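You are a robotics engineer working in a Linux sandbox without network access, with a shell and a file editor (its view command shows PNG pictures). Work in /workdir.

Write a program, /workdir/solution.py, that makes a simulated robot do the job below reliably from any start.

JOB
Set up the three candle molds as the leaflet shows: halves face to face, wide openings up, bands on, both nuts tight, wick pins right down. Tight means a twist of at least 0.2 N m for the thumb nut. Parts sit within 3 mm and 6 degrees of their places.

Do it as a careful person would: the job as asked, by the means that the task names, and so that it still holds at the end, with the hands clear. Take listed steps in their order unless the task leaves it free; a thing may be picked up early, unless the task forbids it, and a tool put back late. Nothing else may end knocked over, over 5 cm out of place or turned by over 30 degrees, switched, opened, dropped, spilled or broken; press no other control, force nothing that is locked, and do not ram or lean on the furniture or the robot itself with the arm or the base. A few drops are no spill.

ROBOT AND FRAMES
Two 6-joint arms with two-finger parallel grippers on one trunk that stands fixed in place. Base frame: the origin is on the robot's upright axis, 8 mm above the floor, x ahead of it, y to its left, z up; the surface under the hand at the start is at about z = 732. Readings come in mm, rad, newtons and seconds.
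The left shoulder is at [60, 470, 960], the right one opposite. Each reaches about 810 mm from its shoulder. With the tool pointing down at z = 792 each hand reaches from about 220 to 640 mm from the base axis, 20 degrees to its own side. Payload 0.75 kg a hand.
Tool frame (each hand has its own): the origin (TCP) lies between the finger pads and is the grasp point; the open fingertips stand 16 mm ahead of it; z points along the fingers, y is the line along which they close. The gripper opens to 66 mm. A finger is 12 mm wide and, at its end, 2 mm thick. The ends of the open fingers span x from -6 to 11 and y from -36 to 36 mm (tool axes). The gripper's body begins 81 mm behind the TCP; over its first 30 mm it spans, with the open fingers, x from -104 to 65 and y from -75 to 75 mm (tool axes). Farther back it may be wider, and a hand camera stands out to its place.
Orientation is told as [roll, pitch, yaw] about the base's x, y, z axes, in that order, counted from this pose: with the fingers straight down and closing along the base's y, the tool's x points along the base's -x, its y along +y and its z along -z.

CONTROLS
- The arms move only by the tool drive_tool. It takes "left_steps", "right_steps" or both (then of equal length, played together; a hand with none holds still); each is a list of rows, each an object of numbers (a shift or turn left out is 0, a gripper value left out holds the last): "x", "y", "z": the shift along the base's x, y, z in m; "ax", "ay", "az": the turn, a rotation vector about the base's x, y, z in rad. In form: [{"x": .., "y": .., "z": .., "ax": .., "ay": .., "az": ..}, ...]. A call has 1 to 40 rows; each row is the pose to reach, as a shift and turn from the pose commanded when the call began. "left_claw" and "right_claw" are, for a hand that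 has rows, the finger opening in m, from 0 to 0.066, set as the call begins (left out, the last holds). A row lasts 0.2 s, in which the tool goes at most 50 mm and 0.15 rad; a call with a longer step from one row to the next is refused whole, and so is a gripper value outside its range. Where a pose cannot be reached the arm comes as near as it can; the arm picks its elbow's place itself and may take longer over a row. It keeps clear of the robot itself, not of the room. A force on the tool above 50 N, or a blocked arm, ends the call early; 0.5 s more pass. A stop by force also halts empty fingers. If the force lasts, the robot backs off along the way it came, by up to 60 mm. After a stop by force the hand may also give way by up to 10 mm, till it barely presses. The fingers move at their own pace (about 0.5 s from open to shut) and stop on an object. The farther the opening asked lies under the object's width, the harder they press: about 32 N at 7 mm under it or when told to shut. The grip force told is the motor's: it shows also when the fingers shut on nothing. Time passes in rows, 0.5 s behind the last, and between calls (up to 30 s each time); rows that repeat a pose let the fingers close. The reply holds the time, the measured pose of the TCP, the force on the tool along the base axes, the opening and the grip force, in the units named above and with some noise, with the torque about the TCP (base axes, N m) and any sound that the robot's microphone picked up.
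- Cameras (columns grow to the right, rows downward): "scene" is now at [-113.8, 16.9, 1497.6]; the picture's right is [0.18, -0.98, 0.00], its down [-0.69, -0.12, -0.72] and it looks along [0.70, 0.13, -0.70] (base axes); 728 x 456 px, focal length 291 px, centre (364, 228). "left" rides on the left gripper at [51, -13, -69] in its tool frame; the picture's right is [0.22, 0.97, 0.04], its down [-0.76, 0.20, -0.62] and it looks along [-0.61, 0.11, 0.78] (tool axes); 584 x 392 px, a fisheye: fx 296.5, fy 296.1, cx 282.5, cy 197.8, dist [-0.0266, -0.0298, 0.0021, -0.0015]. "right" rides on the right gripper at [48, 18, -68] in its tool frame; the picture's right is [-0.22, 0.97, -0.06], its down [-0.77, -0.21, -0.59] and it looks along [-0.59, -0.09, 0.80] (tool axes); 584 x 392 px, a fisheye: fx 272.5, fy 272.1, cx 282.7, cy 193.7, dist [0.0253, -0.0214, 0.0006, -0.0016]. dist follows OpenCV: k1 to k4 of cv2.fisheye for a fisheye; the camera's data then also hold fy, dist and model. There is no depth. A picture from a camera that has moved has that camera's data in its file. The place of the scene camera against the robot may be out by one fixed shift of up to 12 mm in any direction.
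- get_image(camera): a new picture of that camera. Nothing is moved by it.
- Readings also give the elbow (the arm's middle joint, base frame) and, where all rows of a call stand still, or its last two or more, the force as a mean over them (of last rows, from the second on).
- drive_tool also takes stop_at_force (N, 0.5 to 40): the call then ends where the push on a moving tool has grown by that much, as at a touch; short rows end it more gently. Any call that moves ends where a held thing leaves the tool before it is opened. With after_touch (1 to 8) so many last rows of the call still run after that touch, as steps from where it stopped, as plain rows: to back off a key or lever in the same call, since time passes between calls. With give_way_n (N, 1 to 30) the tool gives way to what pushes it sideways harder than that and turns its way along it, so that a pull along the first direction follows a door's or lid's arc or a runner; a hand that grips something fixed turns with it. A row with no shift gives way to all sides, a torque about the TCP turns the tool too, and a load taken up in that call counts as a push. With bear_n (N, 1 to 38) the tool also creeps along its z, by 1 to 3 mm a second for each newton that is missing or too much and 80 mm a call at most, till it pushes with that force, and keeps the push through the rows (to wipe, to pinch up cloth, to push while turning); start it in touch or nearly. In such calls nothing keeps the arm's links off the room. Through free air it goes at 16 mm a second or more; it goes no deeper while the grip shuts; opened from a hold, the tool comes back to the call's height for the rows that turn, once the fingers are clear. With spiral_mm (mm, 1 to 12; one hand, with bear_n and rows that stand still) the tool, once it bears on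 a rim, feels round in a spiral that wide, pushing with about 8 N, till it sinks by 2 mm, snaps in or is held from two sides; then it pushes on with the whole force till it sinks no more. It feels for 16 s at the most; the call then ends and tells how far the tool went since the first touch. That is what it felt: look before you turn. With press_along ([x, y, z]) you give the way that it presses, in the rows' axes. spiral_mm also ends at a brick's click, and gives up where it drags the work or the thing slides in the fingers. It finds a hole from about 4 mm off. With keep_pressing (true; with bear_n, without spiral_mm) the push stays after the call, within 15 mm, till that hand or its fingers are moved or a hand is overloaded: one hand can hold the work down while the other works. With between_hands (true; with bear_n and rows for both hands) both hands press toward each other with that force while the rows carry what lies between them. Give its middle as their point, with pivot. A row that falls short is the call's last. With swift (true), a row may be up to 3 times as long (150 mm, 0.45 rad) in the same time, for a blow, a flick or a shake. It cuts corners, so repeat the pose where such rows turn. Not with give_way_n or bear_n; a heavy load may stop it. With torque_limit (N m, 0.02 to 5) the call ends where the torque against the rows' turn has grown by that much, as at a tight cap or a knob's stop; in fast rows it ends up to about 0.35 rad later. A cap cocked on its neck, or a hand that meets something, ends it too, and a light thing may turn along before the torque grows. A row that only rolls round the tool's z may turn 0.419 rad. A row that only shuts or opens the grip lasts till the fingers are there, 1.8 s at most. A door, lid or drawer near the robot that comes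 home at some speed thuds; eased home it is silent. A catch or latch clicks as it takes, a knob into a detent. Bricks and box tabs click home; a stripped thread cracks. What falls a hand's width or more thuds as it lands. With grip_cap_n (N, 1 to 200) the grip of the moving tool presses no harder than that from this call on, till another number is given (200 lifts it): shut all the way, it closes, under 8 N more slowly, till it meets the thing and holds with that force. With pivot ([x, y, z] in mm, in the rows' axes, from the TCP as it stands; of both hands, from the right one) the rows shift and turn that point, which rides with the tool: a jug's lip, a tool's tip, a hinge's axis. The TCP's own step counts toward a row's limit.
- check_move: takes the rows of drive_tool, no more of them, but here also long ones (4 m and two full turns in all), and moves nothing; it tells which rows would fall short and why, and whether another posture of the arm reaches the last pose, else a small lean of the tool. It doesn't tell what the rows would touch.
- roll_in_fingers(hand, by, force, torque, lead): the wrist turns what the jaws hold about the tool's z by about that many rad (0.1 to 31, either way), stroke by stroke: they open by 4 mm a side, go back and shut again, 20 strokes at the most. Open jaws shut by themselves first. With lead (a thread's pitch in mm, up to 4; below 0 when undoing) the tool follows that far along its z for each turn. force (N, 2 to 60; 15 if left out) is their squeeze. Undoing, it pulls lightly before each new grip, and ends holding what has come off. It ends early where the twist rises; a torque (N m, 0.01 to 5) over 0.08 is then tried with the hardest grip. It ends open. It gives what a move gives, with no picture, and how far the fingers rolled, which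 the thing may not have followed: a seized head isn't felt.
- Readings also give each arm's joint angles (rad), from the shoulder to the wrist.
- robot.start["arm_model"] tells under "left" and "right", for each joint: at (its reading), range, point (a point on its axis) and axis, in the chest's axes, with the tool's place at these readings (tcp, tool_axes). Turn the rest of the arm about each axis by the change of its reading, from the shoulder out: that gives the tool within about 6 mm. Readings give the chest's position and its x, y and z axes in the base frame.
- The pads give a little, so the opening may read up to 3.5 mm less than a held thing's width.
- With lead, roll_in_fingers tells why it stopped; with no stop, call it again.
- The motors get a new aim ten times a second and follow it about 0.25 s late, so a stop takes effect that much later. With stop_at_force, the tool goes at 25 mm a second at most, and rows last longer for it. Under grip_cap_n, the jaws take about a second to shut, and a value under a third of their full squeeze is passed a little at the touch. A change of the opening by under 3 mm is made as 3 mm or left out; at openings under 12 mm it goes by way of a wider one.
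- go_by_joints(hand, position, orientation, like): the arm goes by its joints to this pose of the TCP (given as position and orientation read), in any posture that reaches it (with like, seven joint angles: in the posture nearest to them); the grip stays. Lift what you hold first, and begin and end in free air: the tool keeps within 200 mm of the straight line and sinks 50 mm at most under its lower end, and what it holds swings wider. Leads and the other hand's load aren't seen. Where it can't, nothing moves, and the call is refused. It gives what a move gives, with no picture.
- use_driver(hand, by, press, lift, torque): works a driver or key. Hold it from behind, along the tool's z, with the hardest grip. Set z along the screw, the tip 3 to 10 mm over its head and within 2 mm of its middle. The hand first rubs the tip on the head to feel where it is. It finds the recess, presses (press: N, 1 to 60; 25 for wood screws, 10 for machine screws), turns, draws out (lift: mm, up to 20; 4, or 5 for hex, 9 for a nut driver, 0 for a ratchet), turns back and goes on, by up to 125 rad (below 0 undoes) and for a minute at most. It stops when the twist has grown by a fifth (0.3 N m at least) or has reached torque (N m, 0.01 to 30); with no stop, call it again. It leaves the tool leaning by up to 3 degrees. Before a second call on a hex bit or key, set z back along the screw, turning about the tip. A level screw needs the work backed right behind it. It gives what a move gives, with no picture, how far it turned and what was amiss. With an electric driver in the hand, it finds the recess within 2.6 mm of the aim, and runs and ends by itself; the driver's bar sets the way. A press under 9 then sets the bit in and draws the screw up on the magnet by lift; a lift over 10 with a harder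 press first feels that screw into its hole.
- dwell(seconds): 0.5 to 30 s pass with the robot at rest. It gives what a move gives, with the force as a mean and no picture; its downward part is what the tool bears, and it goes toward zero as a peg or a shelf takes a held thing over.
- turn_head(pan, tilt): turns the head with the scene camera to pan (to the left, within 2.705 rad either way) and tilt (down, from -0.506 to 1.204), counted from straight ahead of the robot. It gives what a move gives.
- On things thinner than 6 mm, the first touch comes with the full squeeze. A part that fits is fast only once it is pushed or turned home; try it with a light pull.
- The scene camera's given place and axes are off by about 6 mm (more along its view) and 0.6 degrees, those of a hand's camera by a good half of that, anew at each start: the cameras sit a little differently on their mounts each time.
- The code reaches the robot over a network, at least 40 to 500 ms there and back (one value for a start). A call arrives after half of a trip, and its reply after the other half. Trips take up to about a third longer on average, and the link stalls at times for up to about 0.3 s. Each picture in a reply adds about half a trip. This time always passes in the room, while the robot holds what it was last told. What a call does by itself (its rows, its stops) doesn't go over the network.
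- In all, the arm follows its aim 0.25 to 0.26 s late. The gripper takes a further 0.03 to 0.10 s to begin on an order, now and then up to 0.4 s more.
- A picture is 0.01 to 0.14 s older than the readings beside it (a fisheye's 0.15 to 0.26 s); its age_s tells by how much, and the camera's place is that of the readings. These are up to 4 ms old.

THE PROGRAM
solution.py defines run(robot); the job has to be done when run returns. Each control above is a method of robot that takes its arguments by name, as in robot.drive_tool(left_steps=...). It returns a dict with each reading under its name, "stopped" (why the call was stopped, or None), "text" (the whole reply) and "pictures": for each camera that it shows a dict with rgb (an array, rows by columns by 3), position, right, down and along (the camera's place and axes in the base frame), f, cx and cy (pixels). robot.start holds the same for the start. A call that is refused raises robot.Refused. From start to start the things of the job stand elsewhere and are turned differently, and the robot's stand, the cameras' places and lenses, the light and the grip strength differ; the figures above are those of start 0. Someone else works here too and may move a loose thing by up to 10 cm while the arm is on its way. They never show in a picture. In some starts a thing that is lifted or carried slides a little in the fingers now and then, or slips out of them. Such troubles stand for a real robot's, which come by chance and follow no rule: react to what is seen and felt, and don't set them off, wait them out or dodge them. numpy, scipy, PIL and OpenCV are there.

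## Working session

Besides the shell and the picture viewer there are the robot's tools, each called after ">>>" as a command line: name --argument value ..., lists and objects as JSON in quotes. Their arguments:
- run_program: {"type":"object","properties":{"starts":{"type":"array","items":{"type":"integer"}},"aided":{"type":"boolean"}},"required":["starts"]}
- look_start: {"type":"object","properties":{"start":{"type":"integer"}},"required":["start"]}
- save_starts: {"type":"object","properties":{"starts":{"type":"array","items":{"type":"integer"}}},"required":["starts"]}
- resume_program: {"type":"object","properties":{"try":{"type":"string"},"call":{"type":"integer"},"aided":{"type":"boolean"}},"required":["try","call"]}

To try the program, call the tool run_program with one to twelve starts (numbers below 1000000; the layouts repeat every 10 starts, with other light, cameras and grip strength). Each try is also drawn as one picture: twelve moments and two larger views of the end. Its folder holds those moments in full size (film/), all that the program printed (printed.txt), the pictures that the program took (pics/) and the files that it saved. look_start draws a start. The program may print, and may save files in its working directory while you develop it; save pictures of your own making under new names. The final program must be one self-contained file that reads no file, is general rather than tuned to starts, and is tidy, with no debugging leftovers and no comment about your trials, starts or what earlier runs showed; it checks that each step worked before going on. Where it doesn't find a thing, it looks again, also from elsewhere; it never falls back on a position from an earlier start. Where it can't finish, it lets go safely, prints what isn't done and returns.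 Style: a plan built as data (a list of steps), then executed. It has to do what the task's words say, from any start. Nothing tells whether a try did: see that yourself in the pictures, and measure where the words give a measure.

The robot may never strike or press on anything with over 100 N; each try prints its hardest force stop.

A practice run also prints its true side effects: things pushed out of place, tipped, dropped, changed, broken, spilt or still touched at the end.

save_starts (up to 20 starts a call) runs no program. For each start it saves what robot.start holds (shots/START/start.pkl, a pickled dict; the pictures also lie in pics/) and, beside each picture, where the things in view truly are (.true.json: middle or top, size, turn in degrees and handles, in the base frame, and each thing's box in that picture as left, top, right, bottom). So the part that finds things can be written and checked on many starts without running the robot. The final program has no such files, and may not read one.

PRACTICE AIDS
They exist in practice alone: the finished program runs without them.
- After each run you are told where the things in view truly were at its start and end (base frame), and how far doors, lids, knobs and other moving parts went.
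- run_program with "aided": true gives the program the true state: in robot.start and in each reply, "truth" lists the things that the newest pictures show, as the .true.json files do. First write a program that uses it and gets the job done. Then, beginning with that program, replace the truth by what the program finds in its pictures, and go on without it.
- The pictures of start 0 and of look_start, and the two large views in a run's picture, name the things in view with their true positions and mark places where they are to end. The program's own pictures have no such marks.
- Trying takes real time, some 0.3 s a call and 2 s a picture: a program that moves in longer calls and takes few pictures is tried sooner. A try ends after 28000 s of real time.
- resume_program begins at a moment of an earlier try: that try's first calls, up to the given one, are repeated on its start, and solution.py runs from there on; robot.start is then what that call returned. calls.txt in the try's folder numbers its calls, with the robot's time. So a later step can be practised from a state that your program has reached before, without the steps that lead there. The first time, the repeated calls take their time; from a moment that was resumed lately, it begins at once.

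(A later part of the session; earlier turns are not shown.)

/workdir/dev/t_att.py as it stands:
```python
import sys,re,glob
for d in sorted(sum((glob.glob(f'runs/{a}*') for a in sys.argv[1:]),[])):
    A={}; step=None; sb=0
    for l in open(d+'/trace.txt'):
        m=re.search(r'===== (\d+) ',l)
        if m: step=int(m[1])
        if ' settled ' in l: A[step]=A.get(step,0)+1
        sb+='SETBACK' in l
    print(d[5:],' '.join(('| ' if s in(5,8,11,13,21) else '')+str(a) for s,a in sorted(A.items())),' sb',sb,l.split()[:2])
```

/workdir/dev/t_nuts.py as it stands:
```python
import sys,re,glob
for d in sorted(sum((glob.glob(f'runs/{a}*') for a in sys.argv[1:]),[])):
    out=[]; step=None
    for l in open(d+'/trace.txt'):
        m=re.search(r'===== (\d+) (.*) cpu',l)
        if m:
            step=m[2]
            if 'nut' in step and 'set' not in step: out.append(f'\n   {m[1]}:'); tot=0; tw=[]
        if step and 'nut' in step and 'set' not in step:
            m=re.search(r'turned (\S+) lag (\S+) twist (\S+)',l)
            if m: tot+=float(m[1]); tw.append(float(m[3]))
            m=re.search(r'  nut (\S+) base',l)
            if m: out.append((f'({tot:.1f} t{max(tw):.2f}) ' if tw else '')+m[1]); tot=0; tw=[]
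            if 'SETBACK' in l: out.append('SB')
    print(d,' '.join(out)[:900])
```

>>> run_program --starts '[50,51,52,53,54,55,56,57,58,59]' --aided true

```text
start 50: the program ran to its end; ended at 2708 s after 1159 calls; force stops 0; side effects: none; picture: runs/033_start50/film.png
truly, at the start (base frame, mm): mold base middle [582.0, 75.0, 803.0], turned -92.0 degrees; mold half middle [728.0, 307.0, 775.0], turned -81.0 degrees; mold half middle [488.0, 536.0, 775.0], turned 11.0 degrees; mold half middle [490.0, 269.0, 775.0], turned -49.0 degrees; mold half middle [728.0, 394.0, 775.0], turned -105.0 degrees; mold half middle [416.0, 403.0, 775.0], turned -94.0 degrees; mold half middle [429.0, 338.0, 775.0], turned -24.0 degrees; mold band middle [528.0, -135.0, 747.0], turned 62.0 degrees; wick pin middle [608.0, -167.0, 806.0], turned -91.0 degrees; mold band middle [529.0, -225.0, 747.0], turned -69.0 degrees; wick pin middle [631.0, -218.0, 806.0], turned -80.0 degrees; mold band middle [500.0, -392.0, 739.0], turned 105.0 degrees; wick pin middle [640.0, -274.0, 806.0], turned -100.0 degrees; pouring plate middle [440.0, 36.0, 757.0], turned 85.0 degrees; pin bridge middle [372.0, 61.0, 752.0], turned 84.0 degrees; thumb nut middle [424.0, -155.0, 739.0], turned 19.0 degrees
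truly, at the end (base frame, mm): mold base middle [264.0, 16.0, 803.0], turned -90.0 degrees; mold half middle [254.0, -66.0, 783.0], turned 90.0 degrees; mold half middle [253.0, 97.0, 783.0], turned 91.0 degrees; mold half middle [275.0, 17.0, 783.0], turned -90.0 degrees; mold half middle [254.0, 16.0, 783.0], turned 90.0 degrees; mold half middle [276.0, -65.0, 783.0], turned -90.0 degrees; mold half middle [275.0, 98.0, 783.0], turned -89.0 degrees; mold band middle [265.0, 17.0, 810.0], turned -90.0 degrees; wick pin middle [265.0, -66.0, 808.0], turned -31.0 degrees; mold band middle [265.0, -66.0, 810.0], turned 90.0 degrees; wick pin middle [264.0, 16.0, 808.0], turned -48.0 degrees; mold band middle [265.0, 97.0, 810.0], turned 90.0 degrees; wick pin middle [265.0, 98.0, 808.0], turned 43.0 degrees; pouring plate middle [265.0, 16.0, 830.0], turned 90.0 degrees; pin bridge middle [264.0, 16.0, 846.0], turned -90.0 degrees; thumb nut middle [265.0, -113.0, 866.0], turned 179.0 degrees
The molds are set up.

start 51: the program ran to its end; ended at 2190 s after 985 calls; force stops 0; side effects: none; picture: runs/033_start51/film.png
truly, at the start (base frame, mm): mold base middle [636.0, 99.0, 805.0], turned -91.0 degrees; mold half middle [696.0, 346.0, 775.0], turned 50.0 degrees; mold half middle [421.0, 347.0, 775.0], turned -164.0 degrees; mold half middle [440.0, 438.0, 775.0], turned 122.0 degrees; mold half middle [604.0, 500.0, 783.0], turned -88.0 degrees; mold half middle [471.0, 579.0, 775.0], turned 158.0 degrees; mold half middle [722.0, 480.0, 775.0], turned 131.0 degrees; mold band middle [504.0, -142.0, 745.0], turned -165.0 degrees; wick pin middle [604.0, -153.0, 807.0], turned -85.0 degrees; mold band middle [547.0, -227.0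, 745.0], turned 73.0 degrees; wick pin middle [610.0, -213.0, 807.0], turned -85.0 degrees; mold band middle [571.0, -333.0, 744.0], turned -164.0 degrees; wick pin middle [615.0, -273.0, 807.0], turned -85.0 degrees; pouring plate middle [479.0, 130.0, 755.0], turned 70.0 degrees; pin bridge middle [420.0, 158.0, 750.0], turned 63.0 degrees; thumb nut middle [406.0, -108.0, 737.0], turned -180.0 degrees
truly, at the end (base frame, mm): mold base middle [264.0, 14.0, 805.0], turned -90.0 degrees; mold half middle [254.0, 99.0, 783.0], turned 89.0 degrees; mold half middle [276.0, 99.0, 783.0], turned -90.0 degrees; mold half middle [275.0, 14.0, 783.0], turned -90.0 degrees; mold half middle [253.0, 14.0, 783.0], turned 89.0 degrees; mold half middle [275.0, -71.0, 783.0], turned -90.0 degrees; mold half middle [253.0, -71.0, 783.0], turned 90.0 degrees; mold band middle [264.0, 100.0, 811.0], turned -91.0 degrees; wick pin middle [264.0, -71.0, 809.0], turned -74.0 degrees; mold band middle [263.0, -70.0, 811.0], turned -90.0 degrees; wick pin middle [265.0, 98.0, 809.0], turned 42.0 degrees; mold band middle [265.0, 14.0, 811.0], turned 89.0 degrees; wick pin middle [265.0, 13.0, 809.0], turned -17.0 degrees; pouring plate middle [264.0, 13.0, 833.0], turned 89.0 degrees; pin bridge middle [265.0, 14.0, 850.0], turned -90.0 degrees; thumb nut middle [263.0, -121.0, 870.0], turned -119.0 degrees
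The molds are set up.

start 52: the program ran to its end; ended at 2360 s after 1049 calls; force stops 0; side effects: none; picture: runs/033_start52/film.png
truly, at the start (base frame, mm): mold base middle [549.0, -9.0, 814.0], turned -86.0 degrees; mold half middle [262.0, 206.0, 784.0], turned 0.0 degrees; mold half middle [416.0, 225.0, 784.0], turned 128.0 degrees; mold half middle [429.0, 415.0, 784.0], turned -92.0 degrees; mold half middle [719.0, 194.0, 784.0], turned 141.0 degrees; mold half middle [709.0, 273.0, 784.0], turned -76.0 degrees; mold half middle [281.0, 93.0, 784.0], turned -101.0 degrees; mold band middle [523.0, -273.0, 754.0], turned 32.0 degrees; wick pin middle [595.0, -290.0, 817.0], turned -88.0 degrees; mold band middle [526.0, -359.0, 754.0], turned 78.0 degrees; wick pin middle [597.0, -352.0, 817.0], turned -88.0 degrees; mold band middle [496.0, -447.0, 754.0], turned 122.0 degrees; wick pin middle [598.0, -413.0, 817.0], turned -88.0 degrees; pouring plate middle [456.0, 26.0, 764.0], turned 105.0 degrees; pin bridge middle [364.0, -127.0, 757.0], turned -100.0 degrees; thumb nut middle [477.0, -305.0, 754.0], turned 95.0 degrees
truly, at the end (base frame, mm): mold base middle [266.0, 14.0, 814.0], turned -89.0 degrees; mold half middle [278.0, -72.0, 793.0], turned -89.0 degrees; mold half middle [278.0, 15.0, 793.0], turned -90.0 degrees; mold half middle [254.0, 101.0, 793.0], turned 91.0 degrees; mold half middle [256.0, -72.0, 793.0], turned 91.0 degrees; mold half middle [255.0, 15.0, 793.0], turned 91.0 degrees; mold half middle [277.0, 101.0, 793.0], turned -89.0 degrees; mold band middle [267.0, -71.0, 821.0], turned -89.0 degrees; wick pin middle [267.0, -73.0, 819.0], turned 64.0 degrees; mold band middle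 [267.0, 15.0, 821.0], turned 91.0 degrees; wick pin middle [267.0, 16.0, 819.0], turned -5.0 degrees; mold band middle [265.0, 100.0, 821.0], turned -89.0 degrees; wick pin middle [267.0, 102.0, 819.0], turned 86.0 degrees; pouring plate middle [267.0, 14.0, 843.0], turned -89.0 degrees; pin bridge middle [267.0, 15.0, 860.0], turned 90.0 degrees; thumb nut middle [265.0, 152.0, 880.0], turned 31.0 degrees
The molds are set up.

start 53: the program ran to its end; ended at 2709 s after 1304 calls; force stops 0; side effects: none; picture: runs/033_start53/film.png
truly, at the start (base frame, mm): mold base middle [568.0, 21.0, 815.0], turned -86.0 degrees; mold half middle [740.0, 288.0, 786.0], turned 16.0 degrees; mold half middle [677.0, 64.0, 786.0], turned 120.0 degrees; mold half middle [460.0, 380.0, 786.0], turned 176.0 degrees; mold half middle [712.0, 343.0, 786.0], turned -170.0 degrees; mold half middle [575.0, 493.0, 786.0], turned 16.0 degrees; mold half middle [430.0, 272.0, 786.0], turned -21.0 degrees; mold band middle [517.0, -232.0, 755.0], turned 42.0 degrees; wick pin middle [590.0, -243.0, 818.0], turned -83.0 degrees; mold band middle [515.0, -309.0, 755.0], turned -158.0 degrees; wick pin middle [598.0, -304.0, 818.0], turned -83.0 degrees; mold band middle [487.0, -425.0, 753.0], turned -168.0 degrees; wick pin middle [606.0, -364.0, 818.0], turned -83.0 degrees; pouring plate middle [490.0, -15.0, 765.0], turned -82.0 degrees; pin bridge middle [327.0, 113.0, 753.0], turned 80.0 degrees; thumb nut middle [481.0, -257.0, 755.0], turned 124.0 degrees
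truly, at the end (base frame, mm): mold base middle [263.0, 18.0, 815.0], turned -91.0 degrees; mold half middle [252.0, 18.0, 794.0], turned 89.0 degrees; mold half middle [249.0, -67.0, 794.0], turned 89.0 degrees; mold half middle [274.0, 18.0, 794.0], turned -91.0 degrees; mold half middle [254.0, 105.0, 794.0], turned 88.0 degrees; mold half middle [272.0, -68.0, 794.0], turned -91.0 degrees; mold half middle [276.0, 104.0, 794.0], turned -91.0 degrees; mold band middle [261.0, -68.0, 822.0], turned -92.0 degrees; wick pin middle [260.0, -68.0, 820.0], turned 58.0 degrees; mold band middle [263.0, 18.0, 822.0], turned -91.0 degrees; wick pin middle [261.0, 18.0, 820.0], turned -1.0 degrees; mold band middle [265.0, 105.0, 822.0], turned 89.0 degrees; wick pin middle [264.0, 104.0, 820.0], turned 73.0 degrees; pouring plate middle [263.0, 17.0, 843.0], turned -91.0 degrees; pin bridge middle [262.0, 17.0, 861.0], turned -91.0 degrees; thumb nut middle [260.0, -119.0, 881.0], turned 76.0 degrees
The molds are set up.

start 54: the program ran to its end; ended at 2868 s after 1276 calls; force stops 0; side effects: none; picture: runs/033_start54/film.png
truly, at the start (base frame, mm): mold base middle [533.0, 200.0, 810.0], turned -84.0 degrees; mold half middle [330.0, 487.0, 781.0], turned -77.0 degrees; mold half middle [635.0, 492.0, 781.0], turned -51.0 degrees; mold half middle [432.0, 429.0, 789.0], turned -100.0 degrees; mold half middle [308.0, 334.0, 781.0], turned -77.0 degrees; mold half middle [663.0, 615.0, 781.0], turned -116.0 degrees; mold half middle [591.0, 268.0, 781.0], turned 100.0 degrees; mold band middle [556.0, -18.0, 751.0], turned -133.0 degrees; wick pin middle [607.0, -23.0, 813.0], turned -86.0 degrees; mold band middle [532.0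, -82.0, 751.0], turned 164.0 degrees; wick pin middle [611.0, -83.0, 813.0], turned -86.0 degrees; mold band middle [612.0, -276.0, 743.0], turned 31.0 degrees; wick pin middle [615.0, -143.0, 813.0], turned -86.0 degrees; pouring plate middle [417.0, 182.0, 761.0], turned -105.0 degrees; pin bridge middle [296.0, 60.0, 749.0], turned -71.0 degrees; thumb nut middle [409.0, -32.0, 743.0], turned -7.0 degrees
truly, at the end (base frame, mm): mold base middle [265.0, 25.0, 810.0], turned -92.0 degrees; mold half middle [256.0, 110.0, 789.0], turned 89.0 degrees; mold half middle [252.0, -60.0, 789.0], turned 88.0 degrees; mold half middle [276.0, 24.0, 789.0], turned -92.0 degrees; mold half middle [278.0, 109.0, 789.0], turned -91.0 degrees; mold half middle [254.0, 25.0, 789.0], turned 88.0 degrees; mold half middle [274.0, -61.0, 789.0], turned -92.0 degrees; mold band middle [262.0, -60.0, 817.0], turned -91.0 degrees; wick pin middle [262.0, -59.0, 815.0], turned -100.0 degrees; mold band middle [266.0, 24.0, 817.0], turned -92.0 degrees; wick pin middle [265.0, 26.0, 815.0], turned -103.0 degrees; mold band middle [266.0, 110.0, 817.0], turned 89.0 degrees; wick pin middle [265.0, 109.0, 814.0], turned 16.0 degrees; pouring plate middle [265.0, 25.0, 837.0], turned -92.0 degrees; pin bridge middle [264.0, 25.0, 854.0], turned -92.0 degrees; thumb nut middle [261.0, -110.0, 874.0], turned -155.0 degrees
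The molds are set up.

start 55: the program ran to its end; ended at 2476 s after 1054 calls; force stops 0; side effects: none; picture: runs/033_start55/film.png
truly, at the start (base frame, mm): mold base middle [546.0, 66.0, 805.0], turned -93.0 degrees; mold half middle [325.0, 393.0, 778.0], turned -158.0 degrees; mold half middle [449.0, 591.0, 778.0], turned -2.0 degrees; mold half middle [359.0, 243.0, 778.0], turned -175.0 degrees; mold half middle [566.0, 446.0, 785.0], turned -61.0 degrees; mold half middle [639.0, 79.0, 778.0], turned -146.0 degrees; mold half middle [433.0, 278.0, 778.0], turned 176.0 degrees; mold band middle [538.0, -162.0, 749.0], turned 104.0 degrees; wick pin middle [590.0, -187.0, 807.0], turned -94.0 degrees; mold band middle [534.0, -257.0, 749.0], turned 76.0 degrees; wick pin middle [585.0, -243.0, 807.0], turned -94.0 degrees; mold band middle [577.0, -358.0, 747.0], turned 112.0 degrees; wick pin middle [581.0, -299.0, 807.0], turned -94.0 degrees; pouring plate middle [462.0, 55.0, 761.0], turned -91.0 degrees; pin bridge middle [317.0, 20.0, 748.0], turned -85.0 degrees; thumb nut middle [427.0, -181.0, 742.0], turned -109.0 degrees
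truly, at the end (base frame, mm): mold base middle [264.0, 18.0, 805.0], turned -89.0 degrees; mold half middle [253.0, 98.0, 785.0], turned 90.0 degrees; mold half middle [275.0, -62.0, 785.0], turned -89.0 degrees; mold half middle [253.0, 18.0, 785.0], turned 90.0 degrees; mold half middle [274.0, 18.0, 785.0], turned -90.0 degrees; mold half middle [254.0, -62.0, 785.0], turned 91.0 degrees; mold half middle [274.0, 98.0, 785.0], turned -90.0 degrees; mold band middle [264.0, -61.0, 811.0], turned 90.0 degrees; wick pin middle [266.0, -61.0, 809.0], turned 161.0 degrees; mold band middle [263.0, 18.0, 811.0], turned -89.0 degrees; wick pin middle [264.0, 99.0, 809.0], turned 66.0 degrees; mold band middle [262.0, 98.0, 811.0], turned 90.0 degrees; wick pin middle [264.0, 18.0, 809.0], turned 95.0 degrees; pouring plate middle [264.0, 17.0, 831.0], turned 91.0 degrees; pin bridge middle [264.0, 18.0, 847.0], turned 91.0 degrees; thumb nut middle [262.0, 144.0, 865.0], turned 65.0 degrees
The molds are set up.

start 56: the program ran to its end; ended at 2270 s after 1033 calls; force stops 0; side effects: none; picture: runs/033_start56/film.png
truly, at the start (base frame, mm): mold base middle [579.0, 121.0, 824.0], turned -104.0 degrees; mold half middle [455.0, 452.0, 795.0], turned -137.0 degrees; mold half middle [421.0, 292.0, 795.0], turned -24.0 degrees; mold half middle [519.0, -277.0, 803.0], turned -95.0 degrees; mold half middle [418.0, 542.0, 795.0], turned 173.0 degrees; mold half middle [683.0, 166.0, 795.0], turned 31.0 degrees; mold half middle [762.0, 318.0, 795.0], turned -12.0 degrees; mold band middle [564.0, 494.0, 765.0], turned -76.0 degrees; wick pin middle [628.0, 486.0, 827.0], turned -83.0 degrees; mold band middle [583.0, 393.0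, 765.0], turned -100.0 degrees; wick pin middle [635.0, 426.0, 827.0], turned -83.0 degrees; mold band middle [521.0, -382.0, 757.0], turned -110.0 degrees; wick pin middle [642.0, 366.0, 827.0], turned -83.0 degrees; pouring plate middle [451.0, 104.0, 775.0], turned 106.0 degrees; pin bridge middle [349.0, 27.0, 767.0], turned -98.0 degrees; thumb nut middle [453.0, -172.0, 757.0], turned -177.0 degrees
truly, at the end (base frame, mm): mold base middle [264.0, 17.0, 824.0], turned -90.0 degrees; mold half middle [275.0, 102.0, 803.0], turned -90.0 degrees; mold half middle [275.0, 16.0, 803.0], turned -90.0 degrees; mold half middle [275.0, -69.0, 803.0], turned -90.0 degrees; mold half middle [253.0, 102.0, 803.0], turned 90.0 degrees; mold half middle [253.0, 17.0, 803.0], turned 90.0 degrees; mold half middle [252.0, -69.0, 803.0], turned 90.0 degrees; mold band middle [265.0, 16.0, 831.0], turned -90.0 degrees; wick pin middle [265.0, 101.0, 829.0], turned 0.0 degrees; mold band middle [264.0, -70.0, 831.0], turned 90.0 degrees; wick pin middle [264.0, -69.0, 829.0], turned -3.0 degrees; mold band middle [265.0, 103.0, 831.0], turned -90.0 degrees; wick pin middle [263.0, 17.0, 829.0], turned -121.0 degrees; pouring plate middle [263.0, 16.0, 852.0], turned -90.0 degrees; pin bridge middle [263.0, 16.0, 870.0], turned 90.0 degrees; thumb nut middle [263.0, -119.0, 890.0], turned -96.0 degrees
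The molds are set up.

start 57: the program ran to its end; ended at 2400 s after 1139 calls; force stops 0; side effects: none; picture: runs/033_start57/film.png
truly, at the start (base frame, mm): mold base middle [592.0, 153.0, 827.0], turned -101.0 degrees; mold half middle [703.0, 459.0, 796.0], turned 76.0 degrees; mold half middle [341.0, 423.0, 796.0], turned -3.0 degrees; mold half middle [295.0, 128.0, 796.0], turned -135.0 degrees; mold half middle [634.0, 543.0, 804.0], turned -94.0 degrees; mold half middle [780.0, 437.0, 796.0], turned 80.0 degrees; mold half middle [432.0, 398.0, 796.0], turned 142.0 degrees; mold band middle [532.0, -97.0, 763.0], turned 43.0 degrees; wick pin middle [612.0, -89.0, 830.0], turned -75.0 degrees; mold band middle [558.0, -170.0, 763.0], turned 94.0 degrees; wick pin middle [628.0, -151.0, 830.0], turned -75.0 degrees; mold band middle [525.0, -319.0, 760.0], turned 20.0 degrees; wick pin middle [645.0, -213.0, 830.0], turned -75.0 degrees; pouring plate middle [472.0, 160.0, 773.0], turned 92.0 degrees; pin bridge middle [400.0, 128.0, 768.0], turned 100.0 degrees; thumb nut middle [484.0, -149.0, 763.0], turned 142.0 degrees
truly, at the end (base frame, mm): mold base middle [265.0, 18.0, 827.0], turned -92.0 degrees; mold half middle [273.0, -73.0, 804.0], turned -92.0 degrees; mold half middle [279.0, 109.0, 804.0], turned -92.0 degrees; mold half middle [255.0, 109.0, 804.0], turned 88.0 degrees; mold half middle [276.0, 18.0, 804.0], turned -92.0 degrees; mold half middle [249.0, -73.0, 804.0], turned 88.0 degrees; mold half middle [252.0, 18.0, 804.0], turned 88.0 degrees; mold band middle [262.0, -73.0, 834.0], turned -92.0 degrees; wick pin middle [261.0, -74.0, 835.0], turned 57.0 degrees; mold band middle [264.0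, 19.0, 834.0], turned -92.0 degrees; wick pin middle [266.0, 109.0, 832.0], turned 23.0 degrees; mold band middle [266.0, 108.0, 834.0], turned 88.0 degrees; wick pin middle [263.0, 19.0, 833.0], turned -64.0 degrees; pouring plate middle [264.0, 18.0, 858.0], turned -92.0 degrees; pin bridge middle [264.0, 19.0, 876.0], turned -92.0 degrees; thumb nut middle [260.0, -127.0, 900.0], turned -77.0 degrees
The molds are set up.

start 58: the program ran to its end; ended at 2815 s after 1053 calls; force stops 0; side effects: none; picture: runs/033_start58/film.png
truly, at the start (base frame, mm): mold base middle [635.0, 86.0, 822.0], turned 90.0 degrees; mold half middle [613.0, 574.0, 792.0], turned 164.0 degrees; mold half middle [768.0, 416.0, 792.0], turned -89.0 degrees; mold half middle [414.0, 198.0, 792.0], turned -94.0 degrees; mold half middle [681.0, 377.0, 792.0], turned -103.0 degrees; mold half middle [411.0, 309.0, 792.0], turned -110.0 degrees; mold half middle [401.0, 373.0, 792.0], turned 167.0 degrees; mold band middle [575.0, -164.0, 761.0], turned 147.0 degrees; wick pin middle [672.0, -176.0, 825.0], turned -91.0 degrees; mold band middle [610.0, -258.0, 761.0], turned 95.0 degrees; wick pin middle [672.0, -238.0, 825.0], turned -91.0 degrees; mold band middle [561.0, -346.0, 761.0], turned 94.0 degrees; wick pin middle [671.0, -300.0, 825.0], turned -91.0 degrees; pouring plate middle [485.0, 82.0, 771.0], turned -83.0 degrees; pin bridge middle [364.0, -50.0, 759.0], turned -86.0 degrees; thumb nut middle [550.0, -216.0, 761.0], turned -112.0 degrees
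truly, at the end (base frame, mm): mold base middle [266.0, 17.0, 822.0], turned 89.0 degrees; mold half middle [277.0, -72.0, 800.0], turned -91.0 degrees; mold half middle [254.0, -71.0, 800.0], turned 89.0 degrees; mold half middle [256.0, 105.0, 800.0], turned 89.0 degrees; mold half middle [255.0, 17.0, 800.0], turned 89.0 degrees; mold half middle [278.0, 17.0, 800.0], turned -91.0 degrees; mold half middle [279.0, 104.0, 800.0], turned -91.0 degrees; mold band middle [267.0, 18.0, 829.0], turned 89.0 degrees; wick pin middle [265.0, -71.0, 827.0], turned -2.0 degrees; mold band middle [265.0, -71.0, 829.0], turned -91.0 degrees; wick pin middle [267.0, 105.0, 827.0], turned 6.0 degrees; mold band middle [267.0, 105.0, 829.0], turned 89.0 degrees; wick pin middle [267.0, 17.0, 827.0], turned 27.0 degrees; pouring plate middle [266.0, 16.0, 851.0], turned 89.0 degrees; pin bridge middle [266.0, 16.0, 868.0], turned -91.0 degrees; thumb nut middle [264.0, -123.0, 889.0], turned 126.0 degrees
The molds are set up.

start 59: the program ran to its end; ended at 2730 s after 1092 calls; force stops 0; side effects: none; picture: runs/033_start59/film.png
truly, at the start (base frame, mm): mold base middle [578.0, 53.0, 816.0], turned -91.0 degrees; mold half middle [791.0, 422.0, 788.0], turned -16.0 degrees; mold half middle [365.0, 325.0, 788.0], turned 56.0 degrees; mold half middle [438.0, 277.0, 788.0], turned -133.0 degrees; mold half middle [776.0, 251.0, 788.0], turned -57.0 degrees; mold half middle [669.0, 67.0, 788.0], turned 64.0 degrees; mold half middle [325.0, 171.0, 788.0], turned -139.0 degrees; mold band middle [476.0, -219.0, 758.0], turned -62.0 degrees; wick pin middle [585.0, -227.0, 819.0], turned -81.0 degrees; mold band middle [534.0, -296.0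, 758.0], turned -167.0 degrees; wick pin middle [594.0, -286.0, 819.0], turned -81.0 degrees; mold band middle [533.0, -414.0, 756.0], turned 126.0 degrees; wick pin middle [603.0, -345.0, 819.0], turned -81.0 degrees; pouring plate middle [482.0, 22.0, 768.0], turned -86.0 degrees; pin bridge middle [392.0, 42.0, 763.0], turned 98.0 degrees; thumb nut middle [311.0, -101.0, 750.0], turned 0.0 degrees
truly, at the end (base frame, mm): mold base middle [258.0, 11.0, 816.0], turned -91.0 degrees; mold half middle [248.0, 95.0, 795.0], turned 89.0 degrees; mold half middle [269.0, -73.0, 795.0], turned -91.0 degrees; mold half middle [246.0, -73.0, 795.0], turned 89.0 degrees; mold half middle [247.0, 12.0, 795.0], turned 89.0 degrees; mold band middle [258.0, 12.0, 823.0], turned 89.0 degrees; wick pin middle [257.0, -73.0, 821.0], turned -12.0 degrees; mold band middle [257.0, -72.0, 823.0], turned 89.0 degrees; wick pin middle [258.0, 10.0, 821.0], turned -19.0 degrees; mold band middle [259.0, 95.0, 823.0], turned 90.0 degrees; wick pin middle [259.0, 95.0, 821.0], turned 80.0 degrees; pouring plate middle [259.0, 10.0, 844.0], turned -91.0 degrees; pin bridge middle [258.0, 10.0, 861.0], turned -91.0 degrees; thumb nut middle [257.0, -123.0, 880.0], turned 174.0 degrees; thumb nut middle [259.0, 144.0, 880.0], turned -137.0 degrees; fittings board middle [536.0, -294.0, 768.0], turned -81.0 degrees
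The molds are set up.
```

```bash
cd /workdir && python3 dev/t_att.py 033; python3 dev/t_nuts.py 033; awk '/===== 22/{f=1} f' runs/033_start57/trace.txt | grep -v -E "doubt|turns" | cut -c1-150
```

```text
033_start50 1 1 1 | 1 1 1 | 5 1 1 | 1 2 | 1 1 | 1 2 1  sb 3 ['1159', '2708s']
033_start51 1 1 1 | 2 1 3 | 1 1 1 | 1 2 | 1 1 | 1 3 1  sb 1 ['985', '2189s']
033_start52 1 5 1 | 1 4 1 | 2 1 1 | 1 1 | 1 2 | 1 1 1  sb 3 ['1049', '2360s']
033_start53 3 1 1 | 1 1 3 | 3 1 1 | 4 2 | 1 19 | 2 1 5  sb 2 ['1304', '2709s']
033_start54 1 1 4 | 1 1 2 | 1 1 1 | 1 12 | 2 1 | 1 1 1  sb 5 ['1276', '2868s']
033_start55 1 1 1 | 1 1 1 | 1 3 1 | 2 6 | 1 1 | 3 1 1  sb 0 ['1054', '2476s']
033_start56 1 1 4 | 2 1 1 | 1 1 1 | 1 3 | 1 3 | 1 1 1  sb 1 ['1033', '2270s']
033_start57 4 4 1 | 6 1 1 | 3 1 1 | 1 1 | 1 2 | 1 1 2  sb 2 ['1139', '2400s']
033_start58 1 1 1 | 1 1 1 | 1 1 1 | 1 3 | 1 1 | 1 1 1  sb 0 ['1053', '2815s']
033_start59 1 1 3 | 1 1 2 | 1 1 1 | 1 1 | 1 1 | 1 1 5  sb 2 ['1092', '2730s']
runs/033_start50 
   14: 8.32 (5.2 t0.07) 7.71 (5.2 t0.08) 6.60 (5.2 t0.06) 5.57 (5.2 t0.07) 4.52 (5.2 t0.05) 3.45 (5.2 t0.06) 2.45 (5.2 t0.08) 1.33 (5.2 t0.08) 0.24 
   16: 8.59 (5.2 t0.06) 7.10 (5.2 t0.08) 5.95 (5.2 t0.08) 4.89 (5.2 t0.04) 3.89 (5.2 t0.06) 3.00 (5.2 t0.09) 1.94 (5.2 t0.06) 0.95 (3.2 t0.09) 1.06 (3.8 t0.07) 0.24 
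   17: 0.87 (2.8 t0.24) -0.16 
   18: 0.81 (4.6 t0.37) 0.61 
   19: 0.61 (0.2 t0.43) 0.84 
   20: 0.47 (0.1 t0.39) 0.15
runs/033_start51 
   14: 6.45 (5.2 t0.05) 6.00 (5.2 t0.06) 4.93 (5.2 t0.05) 3.82 (5.2 t0.06) 2.71 (5.2 t0.07) 1.53 (5.2 t0.09) 0.35 
   16: 6.96 (5.2 t0.05) 5.64 (5.2 t0.06) 4.43 (5.2 t0.07) 3.36 (5.2 t0.08) 2.32 (5.2 t0.06) 1.27 (4.9 t0.07) 0.25 
   17: 1.17 (5.2 t0.16) -0.02 (0.1 t0.18) 0.65 
   18: 0.29 (4.5 t0.39) 0.47 
   19: 0.50 (0.0 t0.45) 0.49 
   20: 0.38 (0.1 t0.41) 0.21
runs/033_start52 
   14: 6.46 (5.2 t0.06) 6.01 (5.2 t0.07) 4.90 (5.2 t0.06) 3.75 (5.2 t0.07) 2.70 (5.2 t0.06) 1.59 (5.2 t0.07) 0.49 
   16: 7.10 (5.2 t0.04) 5.76 (5.2 t0.04) 4.48 (5.2 t0.05) 3.26 (5.2 t0.05) 2.18 (5.2 t0.05) 1.12 (4.1 t0.09) 1.02 (3.6 t0.08) 0.44 
   17: 1.04 (2.8 t0.17) 0.36 
   18: 0.35 (4.9 t0.32) 0.41 
   19: 0.70 (0.2 t0.44) 0.76 
   20: 0.34 (0.1 t0.39) -0.00
runs/033_start53 
   14: 5.78 (5.2 t0.06) 5.03 (5.2 t0.05) 4.13 (5.2 t0.06) 3.07 (5.2 t0.10) 1.93 (5.2 t0.08) 0.96 (3.3 t0.08) 0.87 (2.9 t0.08) 0.56 (1.3 t0.10) 0.32 
   16: 3.43 (5.2 t0.05) 2.58 (5.2 t0.07) 1.42 (5.2 t0.08) 0.22 
   17: 0.32 (5.2 t0.11) -0.89 (0.6 t0.16) 0.26 
   18: -0.02 (0.2 t0.39) -0.27 
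   19: 0.36 (5.2 t0.21) -0.86 (4.3 t0.36) -0.33 
   20: -0.23 (0.2 t0.53) -0.18
runs/033_start54 
   14: 8.79 (5.2 t0.07) 8.36 (5.2 t0.07) 7.24 (5.2 t0.06) 6.15 (5.2 t0.09) 5.05 (5.2 t0.06) 3.82 (5.2 t0.05) 2.76 (5.2 t0.05) 1.68 (5.2 t0.08) 0.55 (1.2 t0.06) 1.13 (4.2 t0.08) -0.26 
   16: 5.82 (5.2 t0.06) 5.91 (5.2 t0.07) 4.93 (5.2 t0.04) 3.98 (5.2 t0.06) 2.98 (5.2 t0.05) 1.95 (5.2 t0.09) 0.91 (3.0 t0.09) 0.84 (2.7 t0.08) 0.37 
   17: 0.72 (5.2 t0.15) -0.59 (0.8 t0.17) -0.43 
   18: -0.13 (0.0 t0.57) -0.20 
   19: -0.28 (2.9 t0.55) -0.34 
   20: -0.21 (0.0 t0.45) -0.21
runs/033_start55 
   14: 6.85 (5.2 t0.08) 6.19 (5.2 t0.04) 5.09 (5.2 t0.06) 4.02 (5.2 t0.05) 3.01 (5.2 t0.07) 1.86 (5.2 t0.08) 0.86 (2.8 t0.07) 0.80 (2.5 t0.07) 0.21 
   16: 6.95 (5.2 t0.04) 5.78 (5.2 t0.05) 4.65 (5.2 t0.06) 3.58 (5.2 t0.06) 2.41 (5.2 t0.06) 1.53 (5.2 t0.07) 0.46 
   17: 0.79 (5.2 t0.06) -0.32 (2.3 t0.19) -0.08 
   18: 0.08 (2.8 t0.37) -0.72 
   19: 0.12 (0.0 t0.48) 0.43 
   20: -0.44 (0.1 t0.39) -0.37
runs/033_start56 
   14: 7.23 (5.2 t0.06) 6.98 (5.2 t0.07) 6.10 (5.2 t0.05) 4.95 (5.2 t0.05) 3.76 (5.2 t0.07) 2.71 (5.2 t0.08) 1.81 (5.2 t0.08) 0.70 (2.0 t0.06) 1.21 (4.5 t0.10) -0.57 
   16: 5.39 (5.2 t0.04) 4.99 (5.2 t0.08) 4.22 (5.2 t0.06) 3.15 (5.2 t0.08) 2.15 (5.2 t0.06) 1.26 (4.8 t0.09) 0.13 
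   17: -0.64 (5.2 t0.08) -1.67 (4.4 t0.21) -2.39 
   18: -0.54 (0.0 t0.51) -0.44 
   19: -2.20 (1.1 t0.44) -1.37 
   20: -0.57 (0.0 t0.48) -0.50
runs/033_start57 
   14: 6.63 (5.2 t0.08) 6.61 (5.2 t0.06) 5.51 (5.2 t0.07) 3.80 (5.2 t0.06) 2.59 (5.2 t0.08) 1.84 (5.2 t0.06) 0.95 (3.3 t0.08) 0.90 (3.0 t0.08) 0.59 (1.4 t0.08) 0.72 (1.5 t0.28) -0.10 
   16: 4.43 (5.2 t0.06) 2.97 (5.2 t0.13) 1.60 (3.8 t0.22) 1.80 
   17: 1.99 (0.1 t0.21) 2.12 
   18: -0.92 (0.2 t0.54) -1.04 
   19: 2.00 (4.0 t0.31) 1.77 
   20: -1.21 (0.2 t0.53) -1.18
runs/033_start58 
   14: 7.84 (5.2 t0.08) 7.69 (5.2 t0.07) 6.34 (5.2 t0.05) 5.23 (5.2 t0.06) 4.23 (5.2 t0.05) 3.19 (5.2 t0.05) 2.20 (5.2 t0.07) 1.11 (4.1 t0.06) 0.35 
   16: 8.90 (5.2 t0.04) 7.64 (5.2 t0.08) 6.39 (5.2 t0.09) 5.18 (5.2 t0.03) 3.97 (5.2 t0.03) 2.79 (5.2 t0.07) 1.74 (5.2 t0.08) 0.66 (1.8 t0.05) 1.30 (5.0 t0.05) 0.15 
   17: 0.26 (1.5 t0.18) 0.01 
   18: 0.19 (4.2 t0.57) -0.77 
   19: 0.01 (0.3 t0.50) 0.06 
   20: -0.91 (0.3 t0.44) -0.88
runs/033_start59 
   14: 7.01 (5.2 t0.07) 6.59 (5.2 t0.04) 5.54 (5.2 t0.05) 4.43 (5.2 t0.05) 3.20 (5.2 t0.08) 2.16 (5.2 t0.06) 1.10 (4.0 t0.08) 0.48 
   16: 6.73 (5.2 t0.06) 5.46 (5.2 t0.05) 4.40 (5.2 t0.07) 3.32 (5.2 t0.05) 2.31 (5.2 t0.05) 1.34 (5.2 t0.09) 0.19 
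   17: 0.70 (5.2 t0.07) -0.45 (3.3 t0.16) -0.58 
   18: 0.50 (3.8 t0.36) -0.20 
   19: -0.21 (0.3 t0.47) 0.10 
   20: -0.17 (0.2 t0.35) -0.31
1057 2212s ===== 22 push the middle wick pin right down cpu 239
1059 2219s   look right *pin:0.87/4
1059 2219s pick pin [649.1 -214.0 827.1] right rating 0.62 lean 30.00 width 16.07 camera below
1061 2230s   look right *pin:0.91/4
1063 2231s   look right *pin:0.91/2
1067 2237s   width 14.40 of 16.07
1068 2239s ===== holding cpu 245
1069 2239s   look right *pin:0.95/1
1071 2244s   look right *pin:0.89/2
1073 2248s   look left base:0.96/2 *pin:0.80/2
1077 2264s   look left base:0.87/9 *pin:0.91/0
1081 2277s   settled [-0.2 0.3 134.8] attempt 1
1082 2279s   sink [0.8 0.0 123.1]
1083 2280s   sink [1.5 -0.4 108.9]
1084 2282s   sink [1.1 -0.7 96.0]
1085 2284s   sink [1.1 -0.8 83.9]
1086 2285s   sink [0.8 -1.0 71.1]
1087 2287s   sink [1.3 -0.9 59.3]
1088 2288s   sink [1.2 -1.0 47.3]
1089 2290s   sink [1.4 -1.1 35.6]
1090 2292s   sink [0.8 -1.3 24.8]
1091 2293s   sink [1.3 -1.5 11.9]
1092 2295s   sink [0.8 -1.4 0.5]
1093 2296s   home [-1.0 -0.7 -0.2]
1096 2299s   look right base:0.80/3 *pin:0.91/1
1096 2299s   sits pin [-0.4 1.2 -1.3] [-1.2 -0.0 0.8]
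1096 2299s ===== 23 push the right wick pin right down cpu 248
1098 2305s   look right *pin:0.81/3
1098 2305s pick pin [617.6 -92.0 828.0] right rating 0.50 lean 30.00 width 16.07 camera below
1100 2311s   look right *pin:0.87/3
1103 2316s   width 14.40 of 16.07
1104 2318s ===== holding cpu 252
1105 2318s   look right *pin:0.90/2
1107 2326s   look right *pin:0.86/1
1109 2334s   look left *pin:0.76/4
1113 2352s   look left base:0.87/4 *pin:0.87/1 band:0.50/3
1119 2366s   settled [-0.2 1.5 135.4] attempt 1
1120 2368s   sink [0.5 1.1 130.6]
1123 2371s   settled [-0.0 0.2 135.6] attempt 2
1124 2373s   sink [-0.8 -1.0 122.6]
1125 2374s   sink [-0.5 -0.3 111.2]
1126 2376s   sink [0.0 -1.0 97.6]
1127 2378s   sink [-0.6 -1.6 84.7]
1128 2379s   sink [-0.1 -0.5 72.5]
1129 2381s   sink [0.2 -0.9 59.7]
1130 2382s   sink [0.0 -0.7 47.4]
1131 2384s   sink [-0.1 -1.3 35.4]
1132 2386s   sink [-0.5 -1.6 23.3]
1133 2387s   sink [-0.2 -1.8 10.9]
1134 2388s   sink [-0.1 -1.2 1.2]
1135 2390s   home [-0.3 -1.5 1.1]
1138 2393s   look right base:0.60/9 *pin:0.92/1
1138 2393s   sits pin [0.9 1.4 0.5] [-2.6 0.5 0.8]
1139 2400s ===== returned cpu 256
```

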